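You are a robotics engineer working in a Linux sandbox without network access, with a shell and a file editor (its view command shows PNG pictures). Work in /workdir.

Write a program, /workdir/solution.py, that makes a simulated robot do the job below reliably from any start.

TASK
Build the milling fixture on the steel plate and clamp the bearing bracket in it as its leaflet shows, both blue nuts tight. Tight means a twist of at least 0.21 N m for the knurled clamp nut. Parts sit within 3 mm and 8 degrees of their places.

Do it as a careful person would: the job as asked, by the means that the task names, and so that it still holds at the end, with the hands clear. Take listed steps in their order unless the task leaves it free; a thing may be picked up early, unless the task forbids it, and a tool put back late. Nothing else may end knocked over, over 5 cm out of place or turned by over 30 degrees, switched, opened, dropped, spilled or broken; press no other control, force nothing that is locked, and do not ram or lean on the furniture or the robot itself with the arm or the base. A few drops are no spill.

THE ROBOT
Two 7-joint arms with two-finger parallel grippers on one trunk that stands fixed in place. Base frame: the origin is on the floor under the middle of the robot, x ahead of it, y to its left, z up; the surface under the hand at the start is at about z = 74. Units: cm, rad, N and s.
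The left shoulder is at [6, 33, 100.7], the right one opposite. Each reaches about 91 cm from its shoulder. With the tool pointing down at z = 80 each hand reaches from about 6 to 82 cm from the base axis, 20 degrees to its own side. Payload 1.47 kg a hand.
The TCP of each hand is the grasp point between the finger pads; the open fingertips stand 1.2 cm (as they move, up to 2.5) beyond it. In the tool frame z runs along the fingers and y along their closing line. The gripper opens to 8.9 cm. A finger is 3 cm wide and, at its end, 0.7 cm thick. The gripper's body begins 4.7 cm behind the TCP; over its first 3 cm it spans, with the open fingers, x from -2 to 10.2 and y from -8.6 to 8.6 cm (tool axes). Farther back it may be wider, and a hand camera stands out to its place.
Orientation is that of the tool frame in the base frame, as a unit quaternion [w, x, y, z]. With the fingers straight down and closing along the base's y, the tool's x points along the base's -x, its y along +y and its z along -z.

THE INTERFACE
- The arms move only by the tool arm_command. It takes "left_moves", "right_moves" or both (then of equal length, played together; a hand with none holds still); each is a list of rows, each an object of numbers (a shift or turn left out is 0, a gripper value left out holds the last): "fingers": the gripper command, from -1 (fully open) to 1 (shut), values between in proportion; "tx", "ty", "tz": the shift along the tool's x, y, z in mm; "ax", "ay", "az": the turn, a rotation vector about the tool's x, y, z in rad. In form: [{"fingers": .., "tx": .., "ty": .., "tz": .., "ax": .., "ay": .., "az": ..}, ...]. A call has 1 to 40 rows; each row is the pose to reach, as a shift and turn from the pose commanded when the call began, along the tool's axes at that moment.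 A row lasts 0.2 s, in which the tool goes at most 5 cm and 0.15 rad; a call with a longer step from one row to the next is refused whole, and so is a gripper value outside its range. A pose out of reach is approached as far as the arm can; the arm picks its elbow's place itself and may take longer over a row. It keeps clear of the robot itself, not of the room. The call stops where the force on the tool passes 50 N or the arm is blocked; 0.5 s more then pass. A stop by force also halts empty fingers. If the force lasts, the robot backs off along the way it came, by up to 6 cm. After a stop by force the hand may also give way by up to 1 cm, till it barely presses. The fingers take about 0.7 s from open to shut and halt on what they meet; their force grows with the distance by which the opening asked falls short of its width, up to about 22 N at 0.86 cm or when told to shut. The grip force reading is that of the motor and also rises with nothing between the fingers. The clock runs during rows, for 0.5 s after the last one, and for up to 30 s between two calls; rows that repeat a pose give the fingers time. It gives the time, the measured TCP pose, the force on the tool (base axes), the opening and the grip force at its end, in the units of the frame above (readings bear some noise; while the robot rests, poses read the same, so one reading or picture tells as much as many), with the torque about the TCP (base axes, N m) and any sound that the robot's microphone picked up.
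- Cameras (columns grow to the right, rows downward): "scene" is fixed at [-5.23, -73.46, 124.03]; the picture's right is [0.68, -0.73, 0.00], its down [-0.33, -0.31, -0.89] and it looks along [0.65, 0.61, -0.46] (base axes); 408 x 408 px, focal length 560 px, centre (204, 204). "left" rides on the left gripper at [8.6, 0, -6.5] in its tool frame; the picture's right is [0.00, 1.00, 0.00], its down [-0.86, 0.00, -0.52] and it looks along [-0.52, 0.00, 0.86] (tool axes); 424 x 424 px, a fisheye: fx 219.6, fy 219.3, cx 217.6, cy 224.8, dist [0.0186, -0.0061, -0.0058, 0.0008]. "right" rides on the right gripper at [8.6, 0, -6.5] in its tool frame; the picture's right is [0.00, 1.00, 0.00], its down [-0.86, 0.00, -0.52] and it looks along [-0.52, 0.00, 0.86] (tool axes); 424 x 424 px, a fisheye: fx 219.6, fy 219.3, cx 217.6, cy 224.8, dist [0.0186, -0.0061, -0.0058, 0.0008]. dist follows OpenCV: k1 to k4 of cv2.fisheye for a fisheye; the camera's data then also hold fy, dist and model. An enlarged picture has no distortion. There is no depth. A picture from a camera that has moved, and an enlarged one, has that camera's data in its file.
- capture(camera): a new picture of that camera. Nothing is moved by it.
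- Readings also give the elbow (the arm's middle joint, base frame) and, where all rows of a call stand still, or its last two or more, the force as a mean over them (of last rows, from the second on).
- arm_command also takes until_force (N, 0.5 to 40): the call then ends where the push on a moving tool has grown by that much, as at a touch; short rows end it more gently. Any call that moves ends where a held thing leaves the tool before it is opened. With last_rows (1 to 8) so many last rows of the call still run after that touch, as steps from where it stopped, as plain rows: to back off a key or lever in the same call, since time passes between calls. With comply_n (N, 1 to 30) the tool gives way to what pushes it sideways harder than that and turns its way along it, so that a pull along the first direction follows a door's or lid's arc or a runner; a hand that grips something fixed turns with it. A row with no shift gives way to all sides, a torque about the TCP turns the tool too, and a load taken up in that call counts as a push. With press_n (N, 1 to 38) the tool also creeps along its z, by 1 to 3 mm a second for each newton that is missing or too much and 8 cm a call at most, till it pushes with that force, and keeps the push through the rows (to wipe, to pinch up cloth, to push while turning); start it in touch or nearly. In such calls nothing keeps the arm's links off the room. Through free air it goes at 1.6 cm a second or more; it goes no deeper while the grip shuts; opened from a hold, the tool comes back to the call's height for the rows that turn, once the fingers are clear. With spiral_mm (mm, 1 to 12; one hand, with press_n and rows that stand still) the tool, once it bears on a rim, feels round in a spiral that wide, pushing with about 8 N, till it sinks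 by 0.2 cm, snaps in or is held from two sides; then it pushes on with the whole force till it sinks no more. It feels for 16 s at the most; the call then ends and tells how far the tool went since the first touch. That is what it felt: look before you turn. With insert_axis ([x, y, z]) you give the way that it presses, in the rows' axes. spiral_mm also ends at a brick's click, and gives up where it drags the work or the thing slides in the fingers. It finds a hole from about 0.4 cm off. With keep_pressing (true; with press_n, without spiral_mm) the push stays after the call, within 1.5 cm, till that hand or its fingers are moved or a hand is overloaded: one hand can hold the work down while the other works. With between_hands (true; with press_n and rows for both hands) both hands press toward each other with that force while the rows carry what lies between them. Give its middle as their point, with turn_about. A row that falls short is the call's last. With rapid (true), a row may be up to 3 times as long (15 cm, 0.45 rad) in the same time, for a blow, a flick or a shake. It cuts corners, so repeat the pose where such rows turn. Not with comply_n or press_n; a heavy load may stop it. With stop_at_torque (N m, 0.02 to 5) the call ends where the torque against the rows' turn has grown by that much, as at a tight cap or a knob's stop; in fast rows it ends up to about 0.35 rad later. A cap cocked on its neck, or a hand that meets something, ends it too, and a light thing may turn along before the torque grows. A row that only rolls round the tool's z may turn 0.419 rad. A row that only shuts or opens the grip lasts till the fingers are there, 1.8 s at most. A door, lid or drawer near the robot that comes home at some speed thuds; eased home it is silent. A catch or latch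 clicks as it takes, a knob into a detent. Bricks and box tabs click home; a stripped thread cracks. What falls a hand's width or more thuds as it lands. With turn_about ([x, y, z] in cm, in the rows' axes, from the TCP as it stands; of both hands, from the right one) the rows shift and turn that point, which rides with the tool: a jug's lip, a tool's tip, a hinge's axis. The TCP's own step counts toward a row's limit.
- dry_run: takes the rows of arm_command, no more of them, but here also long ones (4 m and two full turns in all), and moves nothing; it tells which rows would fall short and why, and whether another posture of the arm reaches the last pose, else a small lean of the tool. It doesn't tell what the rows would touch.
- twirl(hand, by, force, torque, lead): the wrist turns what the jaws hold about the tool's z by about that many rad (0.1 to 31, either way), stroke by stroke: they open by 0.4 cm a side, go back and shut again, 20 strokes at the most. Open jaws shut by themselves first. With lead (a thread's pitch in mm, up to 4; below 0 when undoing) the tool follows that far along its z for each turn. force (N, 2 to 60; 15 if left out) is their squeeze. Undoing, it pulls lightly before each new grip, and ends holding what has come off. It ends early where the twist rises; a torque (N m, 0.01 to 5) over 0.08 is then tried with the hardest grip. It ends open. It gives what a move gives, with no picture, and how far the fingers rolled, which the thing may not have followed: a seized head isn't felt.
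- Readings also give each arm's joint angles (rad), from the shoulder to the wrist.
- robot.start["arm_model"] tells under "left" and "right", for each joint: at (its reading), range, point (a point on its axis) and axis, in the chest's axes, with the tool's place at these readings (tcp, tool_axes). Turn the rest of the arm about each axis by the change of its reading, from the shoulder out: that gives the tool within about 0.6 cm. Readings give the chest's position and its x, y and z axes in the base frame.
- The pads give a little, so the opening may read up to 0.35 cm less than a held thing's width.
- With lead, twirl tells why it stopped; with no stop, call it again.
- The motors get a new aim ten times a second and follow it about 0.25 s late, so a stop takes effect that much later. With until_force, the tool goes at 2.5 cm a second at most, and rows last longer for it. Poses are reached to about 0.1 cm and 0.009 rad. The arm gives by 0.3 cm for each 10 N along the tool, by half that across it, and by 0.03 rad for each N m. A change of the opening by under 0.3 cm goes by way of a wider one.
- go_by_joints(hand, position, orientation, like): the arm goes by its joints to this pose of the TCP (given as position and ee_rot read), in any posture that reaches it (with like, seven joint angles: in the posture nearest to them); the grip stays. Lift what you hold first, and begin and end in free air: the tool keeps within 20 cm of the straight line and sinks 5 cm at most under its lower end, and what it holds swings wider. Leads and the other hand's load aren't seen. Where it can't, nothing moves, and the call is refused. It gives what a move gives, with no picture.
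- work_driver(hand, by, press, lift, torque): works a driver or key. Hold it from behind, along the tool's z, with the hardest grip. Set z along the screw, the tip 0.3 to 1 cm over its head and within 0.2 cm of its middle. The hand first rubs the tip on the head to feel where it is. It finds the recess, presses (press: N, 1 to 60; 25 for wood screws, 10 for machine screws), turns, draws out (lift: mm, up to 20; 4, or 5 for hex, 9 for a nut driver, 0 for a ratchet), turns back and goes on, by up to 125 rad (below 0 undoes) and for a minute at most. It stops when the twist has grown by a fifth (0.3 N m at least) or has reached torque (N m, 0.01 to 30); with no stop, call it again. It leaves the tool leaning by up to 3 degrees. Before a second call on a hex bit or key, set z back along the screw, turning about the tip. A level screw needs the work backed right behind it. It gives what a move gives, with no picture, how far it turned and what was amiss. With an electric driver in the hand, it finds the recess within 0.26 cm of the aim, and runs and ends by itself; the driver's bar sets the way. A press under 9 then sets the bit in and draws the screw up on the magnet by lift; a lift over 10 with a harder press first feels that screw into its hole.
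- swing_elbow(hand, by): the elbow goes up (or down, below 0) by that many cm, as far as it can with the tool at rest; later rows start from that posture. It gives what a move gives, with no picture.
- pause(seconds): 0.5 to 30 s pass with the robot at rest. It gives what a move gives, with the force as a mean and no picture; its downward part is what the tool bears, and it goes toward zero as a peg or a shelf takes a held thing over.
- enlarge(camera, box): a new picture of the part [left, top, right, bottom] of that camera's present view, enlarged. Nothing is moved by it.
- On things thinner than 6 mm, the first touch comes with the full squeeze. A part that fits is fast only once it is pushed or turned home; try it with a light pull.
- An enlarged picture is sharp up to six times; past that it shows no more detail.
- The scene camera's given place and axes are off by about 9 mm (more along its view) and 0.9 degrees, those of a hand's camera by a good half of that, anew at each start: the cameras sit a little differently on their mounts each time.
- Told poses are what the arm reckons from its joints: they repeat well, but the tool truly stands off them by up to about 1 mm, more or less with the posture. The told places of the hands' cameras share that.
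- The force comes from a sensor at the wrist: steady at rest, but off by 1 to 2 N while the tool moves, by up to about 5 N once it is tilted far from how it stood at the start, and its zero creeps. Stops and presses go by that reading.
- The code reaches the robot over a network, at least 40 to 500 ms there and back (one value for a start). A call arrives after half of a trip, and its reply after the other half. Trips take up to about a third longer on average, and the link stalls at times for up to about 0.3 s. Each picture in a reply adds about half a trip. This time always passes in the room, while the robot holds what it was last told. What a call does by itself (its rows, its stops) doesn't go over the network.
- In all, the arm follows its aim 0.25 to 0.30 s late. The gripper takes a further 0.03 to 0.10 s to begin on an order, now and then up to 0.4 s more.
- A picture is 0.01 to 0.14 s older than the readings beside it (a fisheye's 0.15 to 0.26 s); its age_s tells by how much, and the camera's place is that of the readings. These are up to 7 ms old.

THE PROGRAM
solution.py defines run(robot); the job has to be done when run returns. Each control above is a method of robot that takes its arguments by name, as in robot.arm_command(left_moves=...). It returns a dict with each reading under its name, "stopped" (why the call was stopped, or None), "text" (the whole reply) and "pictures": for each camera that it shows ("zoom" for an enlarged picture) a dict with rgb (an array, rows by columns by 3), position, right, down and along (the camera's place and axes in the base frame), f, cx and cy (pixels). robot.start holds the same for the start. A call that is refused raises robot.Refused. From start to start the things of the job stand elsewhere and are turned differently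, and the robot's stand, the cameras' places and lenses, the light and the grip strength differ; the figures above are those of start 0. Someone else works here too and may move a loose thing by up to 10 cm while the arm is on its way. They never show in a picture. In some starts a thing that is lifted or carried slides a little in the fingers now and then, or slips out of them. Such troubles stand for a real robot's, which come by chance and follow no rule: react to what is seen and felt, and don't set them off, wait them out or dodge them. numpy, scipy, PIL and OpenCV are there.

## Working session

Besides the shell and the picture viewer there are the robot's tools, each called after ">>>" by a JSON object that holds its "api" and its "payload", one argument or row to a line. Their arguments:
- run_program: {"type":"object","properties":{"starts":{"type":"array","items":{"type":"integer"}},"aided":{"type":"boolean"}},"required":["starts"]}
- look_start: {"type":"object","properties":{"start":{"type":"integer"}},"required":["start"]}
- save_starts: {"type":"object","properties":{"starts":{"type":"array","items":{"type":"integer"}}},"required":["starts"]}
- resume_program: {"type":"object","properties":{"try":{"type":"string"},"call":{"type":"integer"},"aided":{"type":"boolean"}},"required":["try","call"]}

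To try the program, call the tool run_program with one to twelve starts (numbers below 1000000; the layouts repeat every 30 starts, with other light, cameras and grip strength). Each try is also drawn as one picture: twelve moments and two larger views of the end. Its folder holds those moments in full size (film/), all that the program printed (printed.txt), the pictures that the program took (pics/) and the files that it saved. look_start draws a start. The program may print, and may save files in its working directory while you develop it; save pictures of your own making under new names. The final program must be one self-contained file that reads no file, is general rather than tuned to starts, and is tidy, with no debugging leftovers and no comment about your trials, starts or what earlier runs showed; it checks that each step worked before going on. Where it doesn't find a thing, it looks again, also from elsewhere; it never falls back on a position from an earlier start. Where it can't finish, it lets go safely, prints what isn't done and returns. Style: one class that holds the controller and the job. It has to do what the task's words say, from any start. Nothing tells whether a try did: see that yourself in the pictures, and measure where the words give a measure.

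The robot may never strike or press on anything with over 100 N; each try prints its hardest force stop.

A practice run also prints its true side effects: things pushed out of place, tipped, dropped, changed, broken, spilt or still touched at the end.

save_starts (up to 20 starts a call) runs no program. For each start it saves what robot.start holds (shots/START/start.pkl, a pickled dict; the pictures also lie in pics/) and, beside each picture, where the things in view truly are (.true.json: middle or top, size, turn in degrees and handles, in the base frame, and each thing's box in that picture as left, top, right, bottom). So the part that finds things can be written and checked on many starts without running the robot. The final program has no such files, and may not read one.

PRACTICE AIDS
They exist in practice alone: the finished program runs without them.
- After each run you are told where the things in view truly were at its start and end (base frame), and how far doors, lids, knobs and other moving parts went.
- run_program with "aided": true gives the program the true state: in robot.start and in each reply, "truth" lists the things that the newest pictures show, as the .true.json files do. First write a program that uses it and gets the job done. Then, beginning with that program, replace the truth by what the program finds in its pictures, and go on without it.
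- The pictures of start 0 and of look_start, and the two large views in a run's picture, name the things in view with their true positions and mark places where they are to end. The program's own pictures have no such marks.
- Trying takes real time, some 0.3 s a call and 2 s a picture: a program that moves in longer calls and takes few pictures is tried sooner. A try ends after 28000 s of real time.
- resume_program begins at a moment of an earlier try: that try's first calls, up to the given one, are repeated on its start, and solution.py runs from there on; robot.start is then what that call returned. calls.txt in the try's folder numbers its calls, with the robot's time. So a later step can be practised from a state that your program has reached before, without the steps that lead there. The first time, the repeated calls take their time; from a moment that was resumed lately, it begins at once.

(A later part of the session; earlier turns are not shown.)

```bash
cd /workdir; sed -n 1,380p dev/src/c_robot.py
```

```text
# ---------------------------------------------------------------- the controller and the job

ROW_KEYS = ("tx", "ty", "tz", "ax", "ay", "az")
SEARCH_ORDER = ("clamp nut", "heel post", "rest pad", "clamping strap", "bearing bracket", "thick washer", "locating pin")
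SURVEY = [(x, y) for i, x in enumerate((32, 16, 0, -16, -32)) for y in (-16, 6)[::(-1) ** i]]
SIDE_VIEWS = [(3, -5.5, 11), (3, 5.5, 11)]
FOUND, STILL_THERE = 0.37, 0.3
TIGHT, TIGHTEN_TO = 0.21, 0.3
THREAD_PITCH, THREAD_LENGTH = 0.125, 0.78


class FixtureBuilder:
    """Drives the robot through the job. A step that does not work out raises RuntimeError and is tried afresh."""

    def __init__(self, robot):
        self.robot = robot
        self.readings = dict(robot.start)
        self.kit = make_kit()
        self.hand = "right"
        self.commanded = {hand: course_of(self.tool(hand), 0) for hand in SHOULDERS}
        self.mount = {hand: np.eye(4) for hand in SHOULDERS}
        self.white = {hand: np.ones(3) for hand in SHOULDERS}
        self.plate = frame((66, -4, PLATE_TOP), turn(z=-np.pi / 2))
        self.bench = with_pieces(np.full(MAP_SHAPE, TABLE, np.float32), [BOARD_BLOCK, RACK_BLOCK, PLATE.pieces[0]])
        self.floor = cv2.erode(self.bench, disc(2))
        self.backdrop = np.float32(TABLE + np.clip(2.4 * (map_points(0, 1)[..., 1] - 11.5), 0, 27))
        self.parts = []
        self.held = None
        self.last_seen = {}
        self.barred = []

    # ------------------------------------------------------------ moving

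    def tool(self, hand=None):
        w, x, y, z = self.readings[(hand or self.hand) + "_ee_rot"]
        return frame(self.readings[(hand or self.hand) + "_position"], Rotation.from_quat([x, y, z, w]).as_matrix())

    def reading(self, name):
        return self.readings[f"{self.hand}_{name}"]

    def rows(self, courses):
        start = invert(tool_pose(self.commanded[self.hand]))
        steps = [start @ tool_pose(course) for course in courses]
        return [dict(zip(ROW_KEYS, np.r_[10 * step[:3, 3], Rotation.from_matrix(step[:3, :3]).as_rotvec()].tolist()))
                for step in steps]

    def command(self, control, aim, **arguments):
        """Calls a control, keeps track of the course that the hand was last told, and tells whether it got to its aim."""
        try:
            self.readings.update(control(**arguments))
        except self.robot.Refused as refusal:
            raise RuntimeError(f"a move was refused: {refusal}") from refusal
        measured = course_of(self.tool(), (self.commanded[self.hand][3] + aim[3]) / 2)
        usual = np.repeat([0.12, 0.012], 3)
        arrived = not self.readings["stopped"] and (np.abs(measured - aim) < 6 * usual).all()
        self.commanded[self.hand] = aim + 0.25 * np.clip(measured - aim, -usual, usual) if arrived else measured
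        if self.held and self.reading("gripper_width") < 0.4:
            part, self.held = self.held, None
            self.lose(part, self.tool() @ part.grip)
            raise RuntimeError(f"the {part.kind.name} slipped out of the fingers")
        return arrived

    def play(self, courses, **options):
        """Runs the hand through the courses, one to a row. Tells whether it arrived."""
        for first in range(0, len(courses), 40):
            some = courses[first:first + 40]
            if not self.command(self.robot.arm_command, some[-1], **{self.hand + "_moves": self.rows(some)}, **options):
                return False
        return True

    def glide(self, tool, pace=2.0, **options):
        """Goes straight to a nearby tool pose by pace cm a row."""
        start = self.commanded[self.hand]
        end = course_of(tool, start[3])
        return self.play(subdivide([start, end, end], pace, 0.1), **options)

    def set_fingers(self, width):
        row = {"fingers": float(np.clip(1 - 2 * width / FULL_OPENING, -1, 1))}
        self.command(self.robot.arm_command, self.commanded[self.hand], **{self.hand + "_moves": [row]})

    def reaches(self, waypoints):
        reply = self.robot.dry_run(**{self.hand + "_moves": self.rows(subdivide(waypoints, 30, 0.8)[:40])})
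        return not reply.get(self.hand + " hand would fall short")

    def bearing(self, point):
        return np.arctan2(*(point - SHOULDERS[self.hand])[1::-1])

    def course_to(self, tool):
        return course_of(tool, self.bearing(tool[:3, 3]))

    def route(self, end):
        """Waypoints to a course: up, across where nothing stands in the way and the arm reaches, and down."""
        start = self.commanded[self.hand]
        points = np.vstack(hand_points(self.reading("gripper_width")))
        if self.held:
            points = np.vstack([points, apply(self.held.grip, self.held.kind.skin)])
        layers = self.obstacles(self.held)
        for inward, lift in product((0, 7, 15), (0, 1.5, 3, 5, 8, 12, 17, 23)):
            height = min(start[2], end[2]) + lift
            tops = [np.r_[course[:2], max(course[2], height), course[3:]] for course in (start, end)]
            pulled = [top - np.r_[turn(z=self.bearing(top[:3])) @ [inward, 0, 0], 0, 0, 0] for top in tops]
            across = [tops[0], *(pulled if inward else []), tops[1]]
            tools = np.array([tool_pose(course) for course in subdivide([tops[0], *across], 1.5, 0.1)])
            strain = arm_strain(self.hand, tools, swing_limit=np.pi, slack=0.3)
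            if np.isfinite(strain).all() and not collides(layers, invert(self.plate) @ tools, points, 3).any():
                return [start, *across, end]
        return None

    def go(self, tool, onward=()):
        """Goes to a tool pose if the arm can get there and then to each onward pose. Else gives the pose that fails."""
        end = self.course_to(tool)
        waypoints = self.route(end)
        later = [self.course_to(pose) for pose in onward]
        if waypoints is None or not self.reaches(waypoints + later):
            passed = sum(self.reaches(waypoints + later[:count]) for count in range(1, len(later))) if waypoints else 0
            return onward[passed] if onward else tool
        steps = subdivide(waypoints[:2], 2.5, 0.14) + subdivide([waypoints[1], *waypoints[1:-1]], 4.5, 0.14)
        if not self.play(steps + subdivide([waypoints[-2]] * 2 + [end] * 2, 2.5, 0.14)):
            raise RuntimeError("the hand was stopped on its way")
        if apart(self.tool(), tool) > 0.15:
            self.play([end] * 2)
        return None

    def travel(self, tool, hand, onward=()):
        """Takes a hand to a tool pose, with the other one out of the way. A pose that it cannot reach is barred."""
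        if hand != self.hand:
            self.park()
            self.hand = hand
        failed = self.go(tool, onward)
        if failed is not None and self.elbow_astray() and not self.held:
            self.park()
            failed = self.go(tool, onward)
        if failed is not None:
            self.barred.append((hand, failed))
        return failed is None

    def elbow_astray(self):
        return abs(self.reading("joint angles")[2]) > 0.6

    def unwind(self):
        """Takes the hand to its parking place by the joints, into the posture that leaves them the most room."""
        parked = PARKED[self.hand]
        x, y, z, w = Rotation.from_matrix(tool_pose(parked)[:3, :3]).as_quat().tolist()
        self.commanded[self.hand] = parked
        try:
            self.command(self.robot.go_by_joints, parked, hand=self.hand, position=parked[:3].tolist(),
                         orientation=[w, x, y, z], like=ELBOW_UP)
        except RuntimeError:
            self.commanded[self.hand] = self.course_to(self.tool())

    def parked(self):
        return apart(self.tool(), tool_pose(PARKED[self.hand])) < 2

    def park(self):
        if not self.parked() and self.go(tool_pose(PARKED[self.hand])) is not None:
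            for rise, inward in ((4, 0), (8, 12)):
                back = turn(z=self.bearing(self.tool()[:3, 3])) @ [-inward, 0, rise]
                self.glide(frame(back) @ self.tool())
        if self.elbow_astray() or not self.parked():
            self.unwind()
        if not self.parked():
            raise RuntimeError("the hand found no way back")

    # ------------------------------------------------------------ what stands where

    def pieces(self, parts):
        return [apply(part.pose, piece) for part in parts for piece in part.kind.shape.pieces]

    def obstacles(self, without=None):
        others = self.pieces(part for part in self.parts if part is not without)
        pieces = [NEXT_BENCH, *UPRIGHTS, *(apply(invert(self.plate), piece) for piece in others)]
        return with_margins(with_pieces(np.maximum(self.bench, self.backdrop), pieces))

    def effort(self, hand, tools):
        cost = arm_strain(hand, tools)
        for barred_hand, barred in self.barred:
            if barred_hand == hand:
                alike = np.einsum("nij,ij->n", tools[:, :3, :3], barred[:3, :3]) > 1 + 2 * np.cos(0.3)
                cost[alike & (np.linalg.norm(tools[:, :3, 3] - barred[:3, 3], axis=1) < 3)] = np.inf
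        return cost

    def clearance_cost(self, layers, tools, width):
        """Nothing where the hand has room to hold and let go this width, more where it is tight, infinite if too tight."""
        tools = invert(self.plate) @ tools
        cost = np.zeros(len(tools))
        hands = map(hand_points, (width + FINGER_PLAY, width))
        for (fingers, body), (extra, penalty) in product(hands, ((0, np.inf), (1, 0.4))):
            levels = np.repeat([extra, 1 + extra], [len(fingers), len(body)])
            still = np.flatnonzero(np.isfinite(cost))
            cost[still[collides(layers, tools[still], np.vstack([fingers, body]), levels)]] += penalty
        return cost

    def heights_over_floor(self, kind, axes, middles):
        """How high each point of a part's skin would be over the bench, for each of these places of its middle."""
        points = apply(invert(self.plate), middles[..., None, :] + kind.skin @ axes.T)
        return points[..., 2] - self.floor[map_cells(points)]

    def loose(self, kind):
        return [part for part in self.parts if part.kind is kind and not part.placed]

    def missing(self, kind):
        return len(kind.places) - sum(part.kind is kind for part in self.parts)

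    def lose(self, part, pose):
        self.parts = [other for other in self.parts if other is not part]
        self.last_seen[part.kind.name] = pose[:3, 3]

    # ------------------------------------------------------------ looking

    def look(self, point, radius):
        """An enlarged picture of what lies within radius of a point, by the working hand's camera."""
        lens = self.robot.start["pictures"][self.hand]
        x, y, z = apply(invert(self.tool() @ CAMERA @ self.mount[self.hand]), point)
        off_axis = np.hypot(x, y) + 1e-9
        middle = np.array([lens["cx"], lens["cy"]]) + lens["f"] * np.arctan2(off_axis, z) * np.array([x, y]) / off_axis
        half = max(35, lens["f"] * np.arctan(radius / np.hypot(off_axis, z)))
        box = np.clip(np.r_[middle - half, middle + half], 0, lens["rgb"].shape[0]).astype(int).tolist()
        picture = self.robot.enlarge(camera=self.hand, box=box)["pictures"]["zoom"]
        return make_view(picture, self.tool(), self.reading("gripper_width"), self.mount[self.hand], self.white[self.hand])

    def view_from(self, point, offset, pitch, radius, hand=None, heading=None, swing=0.0):
        """Looks at a point with the tool as nearly as it can at this pitch and with the point at this offset from it."""
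        layers = self.obstacles()
        options = lattice(np.arange(0, 1.01, 0.1), (1, 1.25, 1.5), (0, -0.3, 0.3, -0.7, 0.7, -1.3, 1.3))
        wish = np.abs(options - [pitch, 1, 0]) @ [3, 3, 1.5]
        choices = []
        for side in [hand] if hand else SHOULDERS:
            ahead = np.arctan2(*(point - SHOULDERS[side])[1::-1]) + swing if heading is None else heading
            tools = np.array([tool_pose([*point, ahead + aside, tilt, 0]) @ frame(-scale * np.array(offset))
                              for tilt, scale, aside in options])
            costs = wish + self.effort(side, tools) + 0.8 * (side != self.hand) + 0.05 * abs(point[1] - SHOULDERS[side][1])
            costs[collides(layers, invert(self.plate) @ tools, np.vstack(hand_points(FULL_OPENING)), 3)] = np.inf
            choices += [(cost, side, tool) for cost, tool in zip(costs, tools) if np.isfinite(cost)]
        for _, side, tool in sorted(choices, key=lambda choice: choice[0])[:30]:
            if np.isfinite(self.effort(side, tool[None])[0]) and self.travel(tool, side):
                return self.look(point, radius)
        raise RuntimeError("no hand can get a view of that place")

    def find_plate(self):
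        for x, y in ((48, -12), (52, -22), (52, 0)):
            end = np.array([x, y, 104, 0, 0.3, 0])
            self.play(subdivide([self.commanded[self.hand], end, end], 4.5, 0.14))
            middle = np.array([x + 18, y + 8, PLATE_TOP])
            view = overhead(self.look(middle, 32), middle, 36)
            pose, shown = plate_in(view, frame(middle, self.plate[:3, :3]), 24, np.radians(np.arange(-21, 22, 3)))
            if shown > 0.6:
                self.plate = frame((*pose[:2, 3], PLATE_TOP), turn(z=np.arctan2(pose[1, 0], pose[0, 0])))
                return
        raise RuntimeError("the plate was not found")

    def calibrate_camera(self, hand):
        views = [self.view_from(self.plate[:3, 3], offset, pitch, 13, hand, swing=swing) for offset, pitch, swing in (
            ((1, 0, 14), 0.1, 0.7), ((0, 0, 18), 0.3, 0), ((2, 0, 13), 0.8, 0), ((1, 0, 14), 0.1, -0.7))]
        self.plate, self.mount[hand] = calibrate(views, self.plate)
        steel = apply(self.plate, lattice(range(-11, 12, 2), (-3, 3), [0]))[None]
        colours = np.vstack([sample(view.rgb, to_pixels(view, steel))[0] for view in views]) + 1
        self.white[hand] = self.white[hand] * np.median(colours / colours[:, 1:2], 0)

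    def plate_as_seen(self):
        """The plate's pose by the camera where it is now, which takes out the arm's own errors."""
        view = self.look(self.plate[:3, 3], 15)
        guesses = (self.plate, plate_in(view, self.plate, 1.5)[0])
        starts = [frame((*guess[:2, 3], PLATE_TOP), self.plate[:3, :3]) for guess in guesses]
        return best_supported([view], PLATE, [
            fit([view], PLATE, start, [0.2, 0.2, 0.1, 0.004, 0.004, 0.008], (0.4, 0.3, 0.2, 0.12, 0.08)) for start in starts])

    def survey(self, spots):
        """Views from above of spots given in the plate's frame."""
        return [self.view_from(apply(self.plate, (x, y, BOARD)), (0, 0, 22), 0.3, 14.5, heading=0) for x, y in spots]

    def take_stock(self, views, kinds, patience, thorough=False, doubting=False):
        """Takes a close look at what the views hint at, till no part of these kinds is missing.
        When doubting, also at what was taken for a loose part of another kind."""
        points = map_points(0, 1)
        open_ground = (cv2.dilate(self.backdrop, disc(2)) <= TABLE) & (points[..., 1] > -25.5) & (np.abs(points[..., 0]) < 45)
        for kind in sorted(kinds, key=lambda kind: SEARCH_ORDER.index(kind.name)):
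            known = self.pieces(part for part in self.parts if part.placed or part.kind is kind or not doubting)
            for spot in sightings(views, self.plate, kind, known, open_ground, thorough)[:self.missing(kind) + patience]:
                if self.missing(kind):
                    self.identify(kind, apply(self.plate, spot))

    def identify(self, kind, point):
        """Looks at a spot from two sides, and notes the part if one of this kind lies there."""
        point = np.r_[point[:2], PLATE_TOP + self.bench[map_cells(apply(invert(self.plate), point))] + 1]
        for _ in range(2):
            views = [self.view_from(point, SIDE_VIEWS[0], 0, kind.radius + 2)]
            views.append(self.view_from(point, SIDE_VIEWS[1], self.commanded[self.hand][4], kind.radius + 2, self.hand))
            pose = self.recognise(views, kind, point)
            shown = clarity(views, kind, pose)
            if shown < STILL_THERE or np.linalg.norm(pose[:3, 3] - point) < 1.4:
                break
            point = pose[:3, 3]
        rivals = [part for part in self.parts if apart(pose, part.pose) < (0.8 if part.placed else 1.3)]
        if shown > FOUND and all(shown > rival.shown and not rival.placed for rival in rivals):
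            for rival in rivals:
                self.lose(rival, rival.pose)
            self.parts.append(Record(kind=kind, pose=pose, shown=shown, placed=False, twist=0.0))

    def recognise(self, views, kind, point):
        """The pose near a point in which a part of this kind best explains the views, rather resting than floating."""
        def plausible(gap):
            return np.interp(gap, (-0.45, -0.25, 0.3, 0.5), (0, 1, 1, 0.65))

        def weigh(axes):
            return plausible(self.heights_over_floor(kind, axes, point + level).min(1)[:, None] + rises).ravel()

        def gaps(pose):
            return self.heights_over_floor(kind, pose[:3, :3], pose[:3, 3])

        detail = min(14, 36 / kind.radius)
        reach = 1.2 + kind.radius / 3
        level, rises = lattice(*[spaced(-reach, reach, 1.4 / detail)] * 2, [0]), spaced(-2.4, 3.4, 0.2)
        shifts = (level[:, None] + rises[:, None] * UP).reshape(-1, 3)
        turns = [self.plate[:3, :3] @ axes for axes in kind.turns]
        poses = [fit(views, kind.shape, guess, [0.4] * 3 + [0.15] * 3, np.array([3.5, 2.8, 1.7, 1.1, 0.7]) * first)
                 for guess in likely_poses(views, kind.shape, point, turns, shifts, 6, detail, weigh)
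                 for first in (1 / detail, 0.5 / detail)]
        pose = max(poses, key=lambda pose: merit(views, kind.shape, pose) * plausible(gaps(pose).min()))
        if abs(pose[2, 2]) > np.cos(0.35):
            axes = turn(z=np.arctan2(pose[1, 0], pose[0, 0])) @ (np.eye(3) if pose[2, 2] > 0 else TOOL_DOWN)
            flat = fit(views, kind.shape, frame(pose[:3, 3], axes), [0.3, 0.3, 0.3, 1e-4, 1e-4, 0.05], (0.15, 0.08, 0.05))
            if support(views, kind.shape, flat).mean() > 0.88 * support(views, kind.shape, pose).mean():
                pose = flat
        gap = gaps(pose)
        on_one_level = np.ptp(gap - apply(pose, kind.skin)[:, 2]) < 0.01
        return raised(pose, -gap.min()) if on_one_level and abs(gap.min()) < 0.35 else pose

    def search(self, kind):
        """Looks for a part of a kind: first round where one was last, then all over the bench."""
        point = self.last_seen.pop(kind.name, None)
        if point is not None:
            x, y, _ = apply(invert(self.plate), point)
            spots = [(x + dx, np.clip(y + dy, -18, 7)) for dx, dy in ((-5, -5), (5, 1))]
            self.take_stock(self.survey(spots), [kind], patience=2, thorough=True)
            if self.missing(kind):
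                self.identify(kind, point)
        for doubting, (dx, dy) in enumerate(((7, 5), (-5, -3))):
            if not self.loose(kind):
                self.take_stock(self.survey([(x + dx, y + dy) for x, y in SURVEY]), [kind], 7, True, doubting)

    # ------------------------------------------------------------ planning

    def over_stroke(self, costs, stroke):
        """For costs of evenly spaced spins, the worst within a clockwise stroke from each."""
        steps = round(stroke * costs.shape[-1] / (2 * np.pi))
        return np.max([np.roll(costs, step, -1) for step in range(steps + 1)], 0)

    def grasp_costs(self, hand, kind, pose, layers, stroke=0.0):
        """For a part at this pose, the cost of each grasp of its kind and the tool pose that has it."""
        grasps = kind.grasps
        tools = pose @ kind.alike[None] @ grasps.tools[:, None]
        costs = self.effort(hand, tools.reshape(-1, 4, 4)).reshape(tools.shape[:2])
        costs += 3 * tools[..., 2, 1] ** 2 + 20 * np.abs(kind.alike[:, 2, 1])
        for width in np.unique(grasps.widths):
            open_to = np.isfinite(costs) & (grasps.widths == width)[:, None]
            costs[open_to] += self.clearance_cost(layers, tools[open_to], width)
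        costs = self.over_stroke(costs, stroke)
        return Record(costs=costs.min(1), tools=tools[np.arange(len(costs)), costs.argmin(1)])

    def grasp_tables(self, part, pose, layers, stroke=0.0):
        return {hand: self.grasp_costs(hand, part.kind, pose, layers, stroke) for hand in SHOULDERS}

    def link(self, part, source, target):
        """The cheapest hand and grasp that suit two poses of a part."""
        grasps = part.kind.grasps
        totals = {hand: source[hand].costs + target[hand].costs + grasps.costs + 0.2 * (hand != self.hand)
                  for hand in SHOULDERS}
        hand = min(totals, key=lambda side: totals[side].min())
        best = totals[hand].argmin()
        return Record(cost=totals[hand][best], part=part, hand=hand, grasp=grasps.tools[best], width=grasps.widths[best],
                      tool=source[hand].tools[best], target=target[hand].tools[best], rest=None)

    def resting_poses(self, part, lying):
        """Where a part can be set down on the board to be taken afresh: upright, or else on its side."""
        kind = part.kind
        free = np.uint8(self.obstacles(part)[0] < BOARD + 0.2) * np.uint8(self.bench == BOARD)
        spots = lattice(range(-16, 17, 2), (-11, -13, -15), [0])
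        room = CELL * cv2.distanceTransform(free, cv2.DIST_L2, 5)[map_cells(spots)]
        spot = spots[np.argmax(np.minimum(room, kind.radius + 3) - 0.03 * np.abs(apply(self.plate, spots)[:, 1]))]
        headings = [turn(z=heading) for heading in np.radians(np.arange(0, 360, 45))]
```

```bash
cd /workdir; sed -n 381,730p dev/src/c_robot.py; cat dev/src/z_debug.py
```

```text
        attitudes = [heading @ turn(x=np.pi / 2) for heading in headings] if lying else headings[:1 if kind.round else 8]
        return [self.plate @ frame(spot + UP * (BOARD - (kind.points @ axes[2]).min()), axes) for axes in attitudes]

    def plan_for(self, part, goal):
        """The first move of a part toward its goal: straight there if that is easy, else to a resting place."""
        layers = self.obstacles(part)
        here, there = self.grasp_tables(part, part.pose, layers), self.grasp_tables(part, goal, layers, part.kind.stroke)
        best = self.link(part, here, there)
        for lying in (False, True):
            for rest in self.resting_poses(part, lying) if best.cost > (9 if lying else 4) else []:
                between = self.grasp_tables(part, rest, layers)
                step = self.link(part, here, between)
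                step.cost += 1 + min(self.link(part, between, there).cost, 20 + 8 * lying)
                if step.cost < best.cost:
                    best, step.rest = step, rest
        return best

    def plan(self, kind, place):
        """The next move toward filling a place: which part, by which hand and grasp, and where to."""
        goal = raised(self.plate @ place, kind.gap)
        best = min((self.plan_for(part, goal) for part in self.loose(kind)), key=lambda step: step.cost, default=None)
        if best is None or not np.isfinite(best.cost):
            self.barred = []
            for part in self.loose(kind):
                self.lose(part, part.pose)
            raise RuntimeError(f"no {kind.name} was found that a hand can take")
        return best

    # ------------------------------------------------------------ taking and placing

    def reach_for(self, step):
        """Puts the open fingers round a part, aiming by a last look. Gives the way back, or None if the part is gone."""
        part, kind = step.part, step.part.kind
        closing = step.tool[:3, 1]
        away = UP - closing[2] * closing
        lowest = apply(step.tool, hand_points(step.width)[0])[:, 2].min()
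        back = frame(away * max(apply(part.pose, kind.points)[:, 2].max() + 1.2 - lowest, 2.5) / away[2])
        if not self.travel(back @ step.tool, step.hand, [step.tool, step.target]):
            raise RuntimeError(f"the arm cannot take the {kind.name} that way")
        self.set_fingers(step.width + FINGER_PLAY)
        view = self.look(part.pose[:3, 3], kind.radius + 1.2)
        seen = locate(view, kind.shape, part.pose, [0.2, 0.2, 0.04, 0.01, 0.01, 0.01 if kind.round else 0.03])
        if apart(seen, part.pose) > 0.7 or clarity([view], kind, seen) < STILL_THERE:
            return None
        tool = seen @ invert(part.pose) @ step.tool
        part.pose, part.width = seen, step.width
        self.glide(back @ tool)
        if not self.glide(tool, 0.4, until_force=6) and apart(self.tool(), tool) > 0.25:
            self.barred.append((self.hand, step.tool))
            self.glide(back @ tool)
            return None
        part.grip = invert(self.tool()) @ tool @ invert(step.grasp)
        return back @ tool

    def pick(self, step):
        part = step.part
        above = self.reach_for(step)
        if above is None:
            self.lose(part, part.pose)
            raise RuntimeError(f"the {part.kind.name} is not as it was")
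        self.set_fingers(0)
        if abs(self.reading("gripper_width") - step.width + 0.05) > 0.35:
            self.set_fingers(step.width + FINGER_PLAY)
            self.glide(above)
            self.lose(part, part.pose)
            raise RuntimeError(f"the fingers missed the {part.kind.name}")
        self.held, part.origin = part, self.tool() @ part.grip
        part.grip[1, 3] = 0
        self.glide(above, 1.0)

    def check_hold(self):
        """Sees how the part really sits in the fingers, and tells how far that is from what was thought."""
        part, kind, tool = self.held, self.held.kind, self.tool()
        expected = tool @ part.grip
        view = self.look(expected[:3, 3], kind.radius + 1.2)
        turns = [(0, angle, 0) for angle in np.radians(np.arange(-42, 43, 6))]
        near = locate(view, kind.shape, expected, [0.1, 0.08, 0.08, 0.005, 0.03, 0.005], tool[:3, :3])
        far = locate(view, kind.shape, expected, [0.4, 0.08, 0.3, 0.005, 0.05, 0.005], tool[:3, :3], turns)
        shown = [clarity([view], kind, pose) for pose in (near, far)]
        if max(shown) < 0.2:
            raise RuntimeError(f"the {kind.name} does not show in the fingers")
        part.pose = far if shown[1] > max(shown[0] + 0.08, STILL_THERE) else near
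        part.grip = invert(tool) @ part.pose
        return np.abs(apply(part.pose, kind.skin) - apply(expected, kind.skin)).max()

    def carry(self, goal, height, stroke=0.0):
        """Brings the held part to this height over its goal, and gives the goal as turned to suit the hand."""
        part, kind = self.held, self.held.kind
        alike = spins(72) if kind.round else kind.alike
        tools = goal @ alike @ invert(part.grip)
        layers = self.obstacles(part)
        room = np.minimum(*(self.clearance_cost(layers, raised(tools, rise), part.width) + 8 * rise for rise in (0, 0.25)))
        for _ in range(5):
            costs = self.over_stroke(self.effort(self.hand, tools) + room + 20 * np.abs(alike[:, 2, 1]), stroke)
            best = costs.argmin()
            if np.isfinite(costs[best]) and self.travel(raised(tools[best], height), self.hand, [tools[best]]):
                return goal @ alike[best]
        raise RuntimeError(f"the arm cannot bring the {kind.name} there")

    def hover(self, goal, height, stroke=0.0):
        """Like carry, but comes anew if the part turns out to have slid in the fingers."""
        for _ in range(3):
            turned_goal = self.carry(goal, height, stroke)
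            if self.check_hold() < 0.35:
                break
        return turned_goal

    def aim(self, goal):
        """The tool pose that puts the held part at the goal, with as little turning as its shape allows."""
        part = self.held
        if part.kind.round:
            between = goal[:3, :3].T @ self.tool()[:3, :3] @ part.grip[:3, :3]
            goal = goal @ frame(axes=turn(z=np.arctan2(between[1, 0] - between[0, 1], between[0, 0] + between[1, 1])))
        return goal @ invert(part.grip)

    def let_go(self, part):
        self.held = None
        self.set_fingers(part.width + FINGER_PLAY)
        lowest = apply(self.tool(), hand_points(part.width)[0])[:, 2].min()
        self.glide(raised(self.tool(), max(apply(part.pose, part.kind.points)[:, 2].max() + 1.2 - lowest, 2)), 0.8)

    def set_down(self, rest, watching=True):
        """Puts the held part down on the bench."""
        part = self.held
        rest = self.hover(rest, 1.5) if watching else self.carry(rest, 1.5)
        tool = self.aim(rest)
        self.glide(raised(tool, 0.5 if watching else 1.5))
        self.glide(raised(tool, -0.5), 0.06, until_force=3)
        part.pose = frame((*(self.tool() @ part.grip)[:2, 3], rest[2, 3]), rest[:3, :3])
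        self.let_go(part)

    def insert(self, place):
        """Puts the held part in its place on the plate, or starts it on its thread."""
        part, kind = self.held, self.held.kind
        entry = kind.entry - kind.gap
        for attempt in range(4):
            goal = self.hover(raised(self.plate @ place, kind.gap), entry + 0.8, kind.stroke)
            goal = self.plate_as_seen() @ invert(self.plate) @ goal
            tool = self.aim(goal)
            home = tool[2, 3] + (THREAD_LENGTH + 0.2 if kind.stroke else 0.25 + 2 * slant(goal))
            self.glide(raised(tool, entry + 0.4))
            self.glide(raised(tool, -0.3), 0.12, until_force=4 if kind.stroke else 6)
            if attempt and self.tool()[2, 3] > home:
                self.feel_in()
            if self.tool()[2, 3] < home + 0.1 * bool(kind.stroke) and (not kind.stroke or self.start_thread(part)):
                part.pose = raised(self.plate @ place, THREAD_LENGTH if kind.stroke else 0)
                self.let_go(part)
                self.confirm(part)
                return
            self.glide(raised(self.tool(), tool[2, 3] + entry + 0.8 - self.tool()[2, 3]), 0.4)
        raise RuntimeError(f"the {kind.name} did not go home")

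    def feel_in(self):
        downward = (-UP @ self.tool()[:3, :3]).tolist()
        self.play([self.commanded[self.hand]] * 3, press_n=9, spiral_mm=4, insert_axis=downward)
        self.commanded[self.hand] = course_of(self.tool(), self.commanded[self.hand][3])

    def confirm(self, part):
        """Makes sure that a part shows where it was put, if need be from other sides."""
        point, radius = part.pose[:3, 3], part.kind.radius + 1.2
        for offset in (None, *SIDE_VIEWS):
            view = self.view_from(point, offset, 0, radius, self.hand) if offset else self.look(point, radius)
            seen = locate(view, part.kind.shape, part.pose, [0.14, 0.14, 0.05, 0.02, 0.02, 0.03])
            if apart(seen, part.pose) < 0.45 and clarity([view], part.kind, seen) > STILL_THERE:
                part.placed = True
                return
        self.lose(part, part.pose)
        raise RuntimeError(f"the {part.kind.name} does not show in its place")

    # ------------------------------------------------------------ the nuts

    def round_nut(self, nut, headings):
        """Courses with the tool at these headings round a nut's axis, as it now stands to the nut."""
        return [np.r_[nut.pose[:3, 3] + turn(z=heading) @ nut.arm, heading, nut.lean] for heading in headings]

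    def take_bearings(self, nut):
        course = self.commanded[self.hand]
        nut.arm, nut.lean = turn(z=-course[3]) @ (course[:3] - nut.pose[:3, 3]), course[4:]

    def swing(self, nut, heading, pace=0.14, **options):
        """Turns the hand round a nut's axis to a heading. Tells whether it got there."""
        start = self.commanded[self.hand][3]
        headings = np.linspace(start, heading, int(abs(heading - start) / pace) + 2)
        return self.play(self.round_nut(nut, headings), **options, **({"rapid": True} if pace > 0.15 else {}))

    def stroke_limits(self, nut):
        """The first and last heading of the longest stroke that the arm can make from here round a nut."""
        now = self.commanded[self.hand]
        headings = now[3] + 0.1 * np.arange(-52, 53)
        tools = np.array([tool_pose(course) for course in self.round_nut(nut, headings)])
        room = self.clearance_cost(self.obstacles(nut), raised(tools, 0.15), nut.width)
        stretches = np.cumsum(~np.isfinite(arm_strain(self.hand, tools) + room) & (headings != now[3]))
        free = headings[stretches == stretches[52]][1:]
        for trim in (0.05, 0.15, 0.25, 0.35):
            first, last = np.quantile(np.r_[free, now[3]], (1 - trim, trim))
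            way = np.r_[np.linspace(now[3], first, 12), np.linspace(first, last, 20)]
            if first - last > 0.3 and self.reaches([now, *self.round_nut(nut, way)]):
                return first, last
        self.barred.append((self.hand, self.tool()))
        raise RuntimeError("the arm has no room to turn the nut")

    def load(self, nut):
        """The force on the tool, and the twist that it bears about a nut's axis."""
        force = np.array(self.reading("force"))
        return np.r_[force, self.reading("ft_torque")[2] + np.cross(self.tool()[:3, 3] - nut.pose[:3, 3], force)[2] / 100]

    def start_thread(self, nut):
        """Turns the held nut on the end of its stud under a light push, and tries by a light pull whether it has taken."""
        nut.pose = self.tool() @ nut.grip
        self.take_bearings(nut)
        heading = self.commanded[self.hand][3] - nut.kind.stroke
        self.swing(nut, heading, press_n=4, insert_axis=(-UP @ self.tool()[:3, :3]).tolist(), stop_at_torque=0.2)
        self.commanded[self.hand] = course_of(self.tool(), heading)
        return not self.glide(raised(self.tool(), 0.6), 0.06, until_force=7)

    def ease_round(self, nut, last, idle):
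        """Turns the gripped nut in small steps till the wrist reads the twist aimed at. Gives the most that it read."""
        twist = 0.0
        for heading in np.arange(self.commanded[self.hand][3], last, -0.07)[1:17]:
            if twist < TIGHTEN_TO:
                self.swing(nut, heading)
                twist = max(twist, (self.load(nut) - idle)[3])
        return twist

    def tighten(self, nut):
        """Screws a started nut down stroke by stroke, quickly while it is far from its seat, and tightens it."""
        seat = PLATE_TOP + nut.kind.places[0][2, 3]
        tables = self.grasp_tables(nut, raised(nut.pose, seat - nut.pose[2, 3]), self.obstacles(nut), nut.kind.stroke)
        step = self.link(nut, tables, tables)
        step.tool = raised(step.tool, nut.pose[2, 3] - seat)
        if not np.isfinite(step.cost) or self.reach_for(step) is None:
            raise RuntimeError("the fingers did not get round the nut")
        self.take_bearings(nut)
        snug, nut.twist, good_turns = nut.twist > 0.1, 0.0, 0
        try:
            for _ in range(60):
                first, last = self.stroke_limits(nut)
                brisk = 0.3 if np.abs(nut.lean).max() < 0.05 else 0.14
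                self.swing(nut, min(first, self.commanded[self.hand][3] + 1.2) if snug else first, brisk)
                start, idle = self.commanded[self.hand][3], self.load(nut)
                self.set_fingers(0)
                if snug:
                    nut.twist = self.ease_round(nut, last, idle)
                    snug, good_turns = nut.twist > 0.1, good_turns + (nut.twist > TIGHT + 0.03)
                elif nut.pose[2, 3] - seat > 0.28:
                    snug = not self.swing(nut, last, brisk, stop_at_torque=0.25)
                else:
                    snug = not self.swing(nut, last, stop_at_torque=0.12)
                held = self.load(nut)
                self.set_fingers(nut.width + FINGER_PLAY)
                if nut.twist >= TIGHTEN_TO or good_turns == 3:
                    break
                sunk = THREAD_PITCH * (start - self.commanded[self.hand][3]) / (2 * np.pi)
                off_centre = np.clip(0.007 * (held - self.load(nut))[:2], -0.08, 0.08) * (not snug)
                nut.pose = frame((*off_centre, -min(sunk, max(nut.pose[2, 3] - seat, 0)))) @ nut.pose
        finally:
            self.let_go(nut)
        if nut.twist < TIGHT + 0.03:
            raise RuntimeError("the nut did not come tight")
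        nut.pose = raised(nut.pose, seat - nut.pose[2, 3])
        self.confirm(nut)

    # ------------------------------------------------------------ the job

    def empty_hand(self):
        """After a step that failed: puts down what the hand still holds, to be looked for afresh."""
        part = self.held
        for rest in [*self.resting_poses(part, False), part.origin, *self.resting_poses(part, True)] if part else []:
            try:
                self.set_down(rest, watching=False)
                self.lose(part, part.pose)
            except RuntimeError as trouble:
                if rest is part.origin:
                    print(f"Could not put it back: {trouble}.")
            if not self.held:
                return

    def persist(self, tries, failure, step, *arguments):
        """Repeats a step while it raises or tells that there is more to do."""
        for _ in range(tries):
            try:
                if not step(*arguments):
                    return
            except RuntimeError as trouble:
                print(f"Trying again: {trouble}.")
                self.empty_hand()
        raise RuntimeError(failure)

    def advance(self, kind, place):
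        """Moves a part into a place, or nearer to it. Tells whether there is more to do."""
        if kind.name in self.last_seen and self.missing(kind) or not self.loose(kind):
            self.search(kind)
        step = self.plan(kind, place)
        self.pick(step)
        if step.rest is None:
            self.insert(place)
        else:
            self.set_down(step.rest)
        return step.rest is not None

    def prepare(self):
        for self.hand in ("left", "right", "left", "right"):
            if not self.parked():
                self.unwind()
        self.find_plate()
        for hand in ("left", "right"):
            self.calibrate_camera(hand)
        views = self.survey(SURVEY)
        self.backdrop = backdrop(views, self.plate)
        self.take_stock(views, self.kit, patience=4)

    def nuts(self):
        return [part for part in self.parts if part.placed and part.kind.stroke]

    def report(self):
        for kind in self.kit:
            count = len(kind.places) - sum(part.placed for part in self.parts if part.kind is kind)
            if count:
                print(f"Not done: {count} x {kind.name} not in place.")
        twists = [nut.twist for nut in self.nuts()]
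        print(f"Twist measured on the nuts (N m): {', '.join(f'{twist:.2f}' for twist in twists) or 'none'}.")
        if sum(twist >= TIGHT for twist in twists) < len(STUDS):
            print("Not done: not both nuts are tight.")

    def build(self):
        try:
            self.persist(3, "the bench could not be surveyed", self.prepare)
            for kind in self.kit:
                for place in kind.places:
                    self.persist(10, f"a {kind.name} could not be put in its place", self.advance, kind, place)
            for nut in self.nuts() + self.nuts()[:1]:
                self.persist(4, "a nut could not be tightened", self.tighten, nut)
        except RuntimeError as trouble:
            print(f"Stopping: {trouble}.")
        try:
            self.persist(2, "a hand could not be parked", self.park)
        except RuntimeError as trouble:
            print(f"Not done: {trouble}.")
        self.report()


def run(robot):
    FixtureBuilder(robot).build()


# ================= DEBUG (development only)
import time as _time, pickle as _pickle, traceback as _tb, functools as _ft
np.set_printoptions(precision=2, suppress=True, linewidth=220)
_log = open("log.txt", "w", buffering=1); _joints = open("joints.txt", "w", buffering=1); _STATE = None; _B = [None]; _n = [0]; _calls = [0]; _truth = {}; _events = []
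def L(*a):
    b = _B[0]; print("[%4.0f c%d]" % (b.readings.get("clock", 0), _calls[0]), *a, file=_log)
def short(x):
    b = _B[0]
    if isinstance(x, Record):
        if hasattr(x, "name"): return x.name.split()[-1]
        if hasattr(x, "part"): return "%s %s cost %.1f w%.1f tool %s rest %s" % (short(x.part), x.hand, x.cost, x.width, course_of(x.tool, 0), short(x.rest) if x.rest is not None else "-")
        if hasattr(x, "kind"): return short(x.kind) + short(x.pose)
        return "rec"
    if isinstance(x, np.ndarray) and x.shape == (4, 4): return "%s T%.0f" % (x[:3, 3], np.degrees(slant(x)))
    if isinstance(x, (tuple, float)): return str(np.round(x, 2))
    if isinstance(x, list): return "[%d]" % len(x)
    return str(x)
def overlay(views, shape, pose, tag):
    ims = []
    for v in views:
        im = np.uint8(np.clip(v.rgb[..., ::-1], 0, 255)).copy()
        for u in outline(v, shape, pose)[1]: cv2.circle(im, (int(u[0] + .5), int(u[1] + .5)), 1, (0, 255, 255), -1)
        im = cv2.resize(im, (360, 360), interpolation=cv2.INTER_AREA); cv2.putText(im, "%d %s" % (_n[0], tag), (3, 14), 0, .5, (255, 255, 255), 1); ims.append(im)
    cv2.imwrite("o%03d_%s.jpg" % (_n[0], tag.split()[0]), np.hstack(ims)); _n[0] += 1
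    return _n[0] - 1
def near_truth(kind, pose):
    ts = [t for t in _truth.get("now", []) if t["name"].split()[-1] == kind.name.split()[-1]]
    if not ts: return ""
    t = min(ts, key=lambda t: np.linalg.norm(pose[:3, 3] - t["centre"])); return "err %s trueT%d" % (pose[:3, 3] - t["centre"], t["tilt"])
_where = [""]
_clarity = clarity; _cases = []; _make_view = make_view
def make_view(picture, tool, width, mount, white):
    v = _make_view(picture, tool, width, mount, white); v.raw = dict(key=(list(picture["position"]), picture["f"], picture["cx"]), tool=tool, width=width, mount=mount, white=white); return v
def clarity(views, kind, pose):
    c = _clarity(views, kind, pose); s = support(views, kind.shape, pose).mean()
    n = overlay(views, kind.shape, pose, "%s %s %.2f %.2f" % (_where[-1], short(kind), s, c))
    L("   shows#%d" % n, _where[-1], short(kind), short(pose), "%.2f" % s, "LOW" if c < 0.4 else "", "COLOUR" if c < s - 1e-6 else "", near_truth(kind, pose))
    _cases.append(dict(n=n, where=_where[-1], kind=kind.name, pose=pose, views=[v.raw for v in views], plate=_B[0].plate, point=_point[0], truth=_truth.get("now")))
    return c
_point = [None]; _rec = FixtureBuilder.recognise
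def _rec2(self, views, kind, point): _point[0] = point; return _rec(self, views, kind, point)
FixtureBuilder.recognise = _rec2
class Spy:
    def __init__(s, r): s.r = r; s.start = r.start; s.Refused = r.Refused
    def __getattr__(s, name):
        def f(**k):
            r = getattr(s.r, name)(**k); _calls[0] += 1; h = _B[0].hand
            if "truth" in r and name in ("enlarge", "capture"): _truth["now"] = r["truth"]
            if h + "_joint angles" in r: print(_calls[0], h, _where[-1], np.array(r[h + "_position"]), np.array(r[h + "_joint angles"]), np.array(r[h + "_elbow"]), file=_joints)
            opts = {a: b for a, b in k.items() if "moves" not in a}
            if name == "dry_run":
                if any("short" in key for key in r): L("   dry:", r["text"][:400].replace("\n", " "), "J", np.array(_B[0].reading("joint angles")))
            elif name != "enlarge" and (opts or r.get("stopped")):
                L("    ", name, opts, "->", np.array(r[h + "_position"]), "F", np.array(r[h + "_force"]), "M", np.array(r[h + "_ft_torque"]), "w", r[h + "_gripper_width"], "g", r[h + "_grasp_force"], "|", str(r.get("stopped"))[:70])
            odd = {a: b for a, b in r.items() if not a.startswith(("left_", "right_", "chest", "left joints", "right joints", "stopped")) and a not in ("text", "pictures", "clock", "truth")}
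            if odd and name not in ("dry_run", "enlarge"): L("   ODD", str(odd)[:260])
            return r
        return f
def _wrap(name):
    f = getattr(FixtureBuilder, name)
    def g(self, *a, **k):
        t = _time.process_time(); _where.append(name)
        try: r = f(self, *a, **k)
        except RuntimeError as e:
            if not hasattr(e, "told"): e.told = 1; L("!!", name, *map(short, a), "RAISED", e); _events.append("%.0f:%s" % (self.readings["clock"], e))
            raise
        finally: _where.pop()
        extra = ""
        if name == "plate_as_seen": extra = "shift %s rot %s" % ((r - self.plate)[:3, 3], 100 * Rotation.from_matrix(r[:3, :3] @ self.plate[:3, :3].T).as_rotvec())
        if name in ("check_hold", "pick") and self.held: extra = "grip %s axis %s w %.2f" % (self.held.grip[:3, 3], self.held.grip[:3, 2], self.reading("gripper_width"))
        if name == "carry": extra = "course %s" % self.commanded[self.hand]
        if name == "aim": extra = "course %s" % course_of(r, 0)
        if name == "stroke_limits": extra = "nut %s" % a[0].pose[:3, 3]
        if name == "calibrate_camera": extra = "%s %s" % (self.plate[:3, 3], self.mount[self.hand][:3, 3])
        L(name, *map(short, a), "=>", short(r) if r is not None else "", extra, "cpu%.1f" % (_time.process_time() - t))
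        if name in ("advance", "prepare", "tighten"): _save(self)
        return r
    setattr(FixtureBuilder, name, g)
def _save(b):
    st = {k: v for k, v in b.__dict__.items() if k not in ("robot", "kit", "parts", "readings", "held", "bench", "floor")}
    st["parts"] = [dict(p.__dict__, kind=b.kit.index(p.kind) if 0 else [k.name for k in b.kit].index(p.kind.name)) for p in b.parts]
    st["held"] = next((i for i, p in enumerate(b.parts) if p is b.held), None); st["calls"] = _calls[0]; st["readings"] = {k: v for k, v in b.readings.items() if k not in ("pictures", "text", "truth")}
    st["backdrop"] = st["backdrop"].astype(np.float16); st["lens"] = {h: dict(p, rgb=p["rgb"][:, :1]) for h, p in b.robot.start["pictures"].items()}
    import zlib; open("state_%d.z" % _calls[0], "wb").write(zlib.compress(_pickle.dumps(st))); L("saved state", _calls[0])
def _load(robot):
    import zlib, base64
    st = _pickle.loads(zlib.decompress(base64.b64decode(_STATE))); spy = Spy(robot)
    spy.start = dict(st.pop("readings"), **robot.start); spy.start["pictures"] = st.pop("lens"); _calls[0] = st.pop("calls")
    spy.start.setdefault("arm_model", {h: {"axis": [[0, 0, 1]] * 7} for h in SHOULDERS})
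    b = FixtureBuilder(spy); held = st.pop("held"); b.__dict__.update(st); b.backdrop = b.backdrop.astype(np.float32)
    b.parts = [Record(**dict(p, kind=b.kit[p["kind"]])) for p in st["parts"]]; b.held = None if held is None else b.parts[held]
    b.prepare = lambda: None; fill = b.advance
    b.advance = lambda kind, place: None if any(p.placed and p.kind is kind and apart(p.pose, b.plate @ place) < 1.2 for p in b.parts) else fill(kind, place)
    return b
_main = lambda b: b.build()
for _name in ("find_plate calibrate_camera identify search plan reach_for pick check_hold carry aim set_down plate_as_seen insert feel_in confirm advance prepare "
              "tighten start_thread ease_round stroke_limits unwind".split()):
    if hasattr(FixtureBuilder, _name): _wrap(_name)
_print = print
def run(robot):
    global print
    b = _load(robot) if _STATE else FixtureBuilder(Spy(robot)); _B[0] = b
    print = lambda *a, **k: _print(*a, **k) if k or not str(a[0]).startswith("Trying") else None
    try: _main(b)
    except Exception: _print(_tb.format_exc()[-300:]); L(_tb.format_exc())
    _pickle.dump(_cases, open("cases.pkl", "wb"))
    _print("placed", sum(p.placed for p in b.parts), "cpu %.0f" % _time.process_time(), "events", len(_events))
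```

```bash
cd /workdir/dev; cat t_plan.py; echo ------; cat lib.py; echo -----; cat t_id.py; echo ----; cat t_det.py
```

```text
import sys,time; sys.path.insert(0,'/workdir/dev')
from lib import *; import pickle; from truth import things
class R: start=pickle.load(open('/workdir/shots/0/start.pkl','rb'))
B=FixtureBuilder(R)
def setup(s):
    T=things(s); w=[t['centre'] for t in T if t['name']=='thick washer']; B.plate=frame([w[0][0]+7,max(a[1] for a in w)+18,76.8],turn(z=-np.pi/2)); B.parts=[]
    X=map_points(0,1); B.backdrop=np.float32(TABLE+np.where(X[...,0]>-10,np.clip(2.4*(X[...,1]-15),0,27),np.clip(1.5*(X[...,1]-15.5),0,3.2)))
    for t in T:
        k=[k for k in B.kit if k.name.split()[-1]==t['name'].split()[-1]]
        if not k: continue
        k=k[0]; ax=turn(z=np.radians(t['yaw']+180))@(turn(y=np.radians(t['tilt'])) if k.round else np.eye(3))
        p=frame(t['centre'],ax)
        if not k.round: p[2,3]=max(p[2,3],75.4 if t['tilt'] else 0)
        B.parts.append(Record(kind=k,pose=p,placed=False,grip=None))
if __name__=='__main__':
  for s in map(int,sys.argv[1:]):
    setup(s); o=[]; t0=time.time()
    for k in B.kit:
        for pl in k.places:
            txt=k.name.split()[-1][:3]
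            for i in range(3):
                try: st=B.plan(k,pl)
                except RuntimeError as e: txt+=' FAIL(%d)'%sum(p.kind is k for p in B.parts); B.parts.append(Record(kind=k,pose=B.plate@pl,placed=True,grip=None)); break
                txt+=' %s%.0f/%.1f'%(st.hand[0],np.degrees(np.arccos(-st.tool[2,2])),st.cost)
                if st.rest is None: st.part.pose=B.plate@pl; st.part.placed=True; break
                st.part.pose=st.rest; txt+='>'
            o.append(txt)
    print(s,B.plate[:2,3],'%.0fs'%(time.time()-t0),', '.join(o))
------
import glob
exec(''.join(open(f).read() for f in sorted(glob.glob('/workdir/dev/src/[abc]_*.py'))))
np.set_printoptions(precision=2,suppress=True,linewidth=200)
-----
import sys,time; sys.path.insert(0,'/workdir/dev')
from t_det import mv,whites,CAL,data,mont
from lib import *
import pickle
class R: start=pickle.load(open('/workdir/shots/0/start.pkl','rb'))
B=FixtureBuilder(R)
def draw(v,sh,p):
    im=np.uint8(np.clip(v.rgb[...,::-1],0,255)).copy()
    for u in outline(v,sh,p)[1]: cv2.circle(im,(int(u[0]+.5),int(u[1]+.5)),1,(0,255,255),-1)
    return im
if __name__=='__main__':
  rng=np.random.default_rng(0); res={}; L=[]
  for s in map(int,sys.argv[1:]):
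    ps,T,P=data.load(s); W=whites(s); B.plate=CAL[s,'right'][0]
    e=ps[0]; v=make_view(dict(e.z,rgb=data.rgb(e)),frame(e.p,e.R),8.88,np.eye(4),np.ones(3)); middle=np.array([66,-4,76.8]); t=time.time(); view=overhead(v,middle,36)
    guesses = likely_poses([view], PLATE, middle, [turn(z=a) for a in np.radians(np.arange(-111, -68, 3))],lattice(*[spaced(-24, 24, 0.2)] * 2, [0]), 3, detail=5)
    poses = [fit([view], PLATE, guess, [1, 1, 1, 0.02, 0.02, 0.05], (0.5, 0.4, 0.3, 0.2)) for guess in guesses]; pose = best_supported([view], PLATE, poses)
    print(s,'plate',pose[:3,3]-P,'%.2f %.1fs'%(support([view],PLATE,pose).mean(),time.time()-t))
    ps=[e for e in ps if isinstance(e.tag,dict)]
    for a,b in zip(ps[::2],ps[1::2]):
        if b.k>{37:74,56:74,57:58}.get(s,999): continue
        t=a.tag; k=[k for k in B.kit if k.name.split()[-1]==t['name'].split()[-1]][0]; vs=[mv(s,e,W[e.hand]) for e in (a,b)]
        g=np.array([*t['centre'][:2],76.2])+rng.uniform(-1,1,3)*[.8,.8,0]; t0=time.time()
        p=B.recognise(vs,k,g)
        if p is None: print(s,k.name,t['centre'],t['tilt'],'none'); L+=[np.uint8(vs[0].rgb[...,::-1].clip(0,255))]; continue
        d=p[:3,3]-t['centre']; tl=np.degrees(slant(p))-t['tilt']; yaw=(np.degrees(np.arctan2(p[1,0],p[0,0]))-t['yaw']+180+90)%(180 if 'brack' in k.name else 360)-90
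        if np.abs(d).max()>.27 or abs(tl)>4 or (not k.round and abs(yaw)>4): print(s,k.name,t['centre'],t['tilt'],d,'%.0f %.0f'%(tl,yaw)); L+=[draw(v,k.shape,p) for v in vs]
        res.setdefault(k.name,[]).append([*d,tl,time.time()-t0])
  for k,r in res.items(): print(k,len(r),np.median(r,0),np.std(r,0))
  if L: mont(L[:16],f'/workdir/dev/m{sys.argv[1]}.png',4,1)
----
import sys,time; sys.path.insert(0,'/workdir/dev')
exec(open('/workdir/dev/src/a_geometry.py').read()+open('/workdir/dev/src/b_vision.py').read())
import data,pickle; from mont import mont
np.set_printoptions(precision=2,suppress=True,linewidth=200)
CAL=pickle.load(open('/workdir/dev/cal.pkl','rb'))
def mv(s,e,W=(1,1,1)): return make_view(dict(e.z,rgb=data.rgb(e)),frame(e.p,e.R),8.88,CAL[s,e.hand][1],W)
def whites(s):
    ps,T,P=data.load(s); W={}
    for h in('right','left'):
        w=np.vstack([sample(v.rgb,to_pixels(v,apply(CAL[s,h][0],lattice(range(-11,12,2),(-3,3),[0])))[None])[0] for v in [mv(s,e) for e in ps if e.tag=='plate' and e.hand==h]]); W[h]=np.median(w/w[:,1:2],0)
    return W
if __name__=='__main__':
  t=time.time(); KIT=make_kit(); print(time.time()-t,[len(k.grasps.costs) for k in KIT]); L=[]
  for s in data.STARTS:
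    if s in(37,56,57): continue
    ps,T,P=data.load(s); W=whites(s); vs=[mv(s,e,W[e.hand]) for e in ps if e.tag=='tile']; plate=CAL[s,'right'][0]
    t=time.time(); H=backdrop(vs,plate); pts=map_points(0,1); og=(H<TABLE+1.5)&(pts[...,1]>-25.5)&(np.abs(pts[...,0])<44.5)
    L.append(cv2.flip(np.uint8(np.clip((H+2.8)*30,0,255)),0)[:220,:,None].repeat(3,2))
    known=[]; out=''
    for i in (6,2,0,4,3,5,1):
        k=KIT[i]; tr=[x for x in T if x['name'].split()[-1]==k.name.split()[-1]]
        f=sightings(vs,plate,k,known,og); out+='\n   '+k.name.split()[-1]
        for sc,p in f[:len(k.places)+2]:
            d=min(np.linalg.norm((apply(plate,p)-x['centre'])[:2]) for x in tr); out+=' %.2f'%sc+('(%.1f)'%d if d<2.5 else '[X %.0f,%.0f]'%tuple(p[:2]))
        for x in tr: known.append(np.array(x['centre'])+lattice(*[(-a/2,a/2) for a in (x['size'] if x['tilt']<45 else [max(x['size'])]*2+[2])])@turn(z=np.radians(x['yaw'])).T)
    print(s,'%.1f'%(time.time()-t),out.replace('\n   ',' | '))
  mont(L,'/workdir/dev/m.png',2,1)
```

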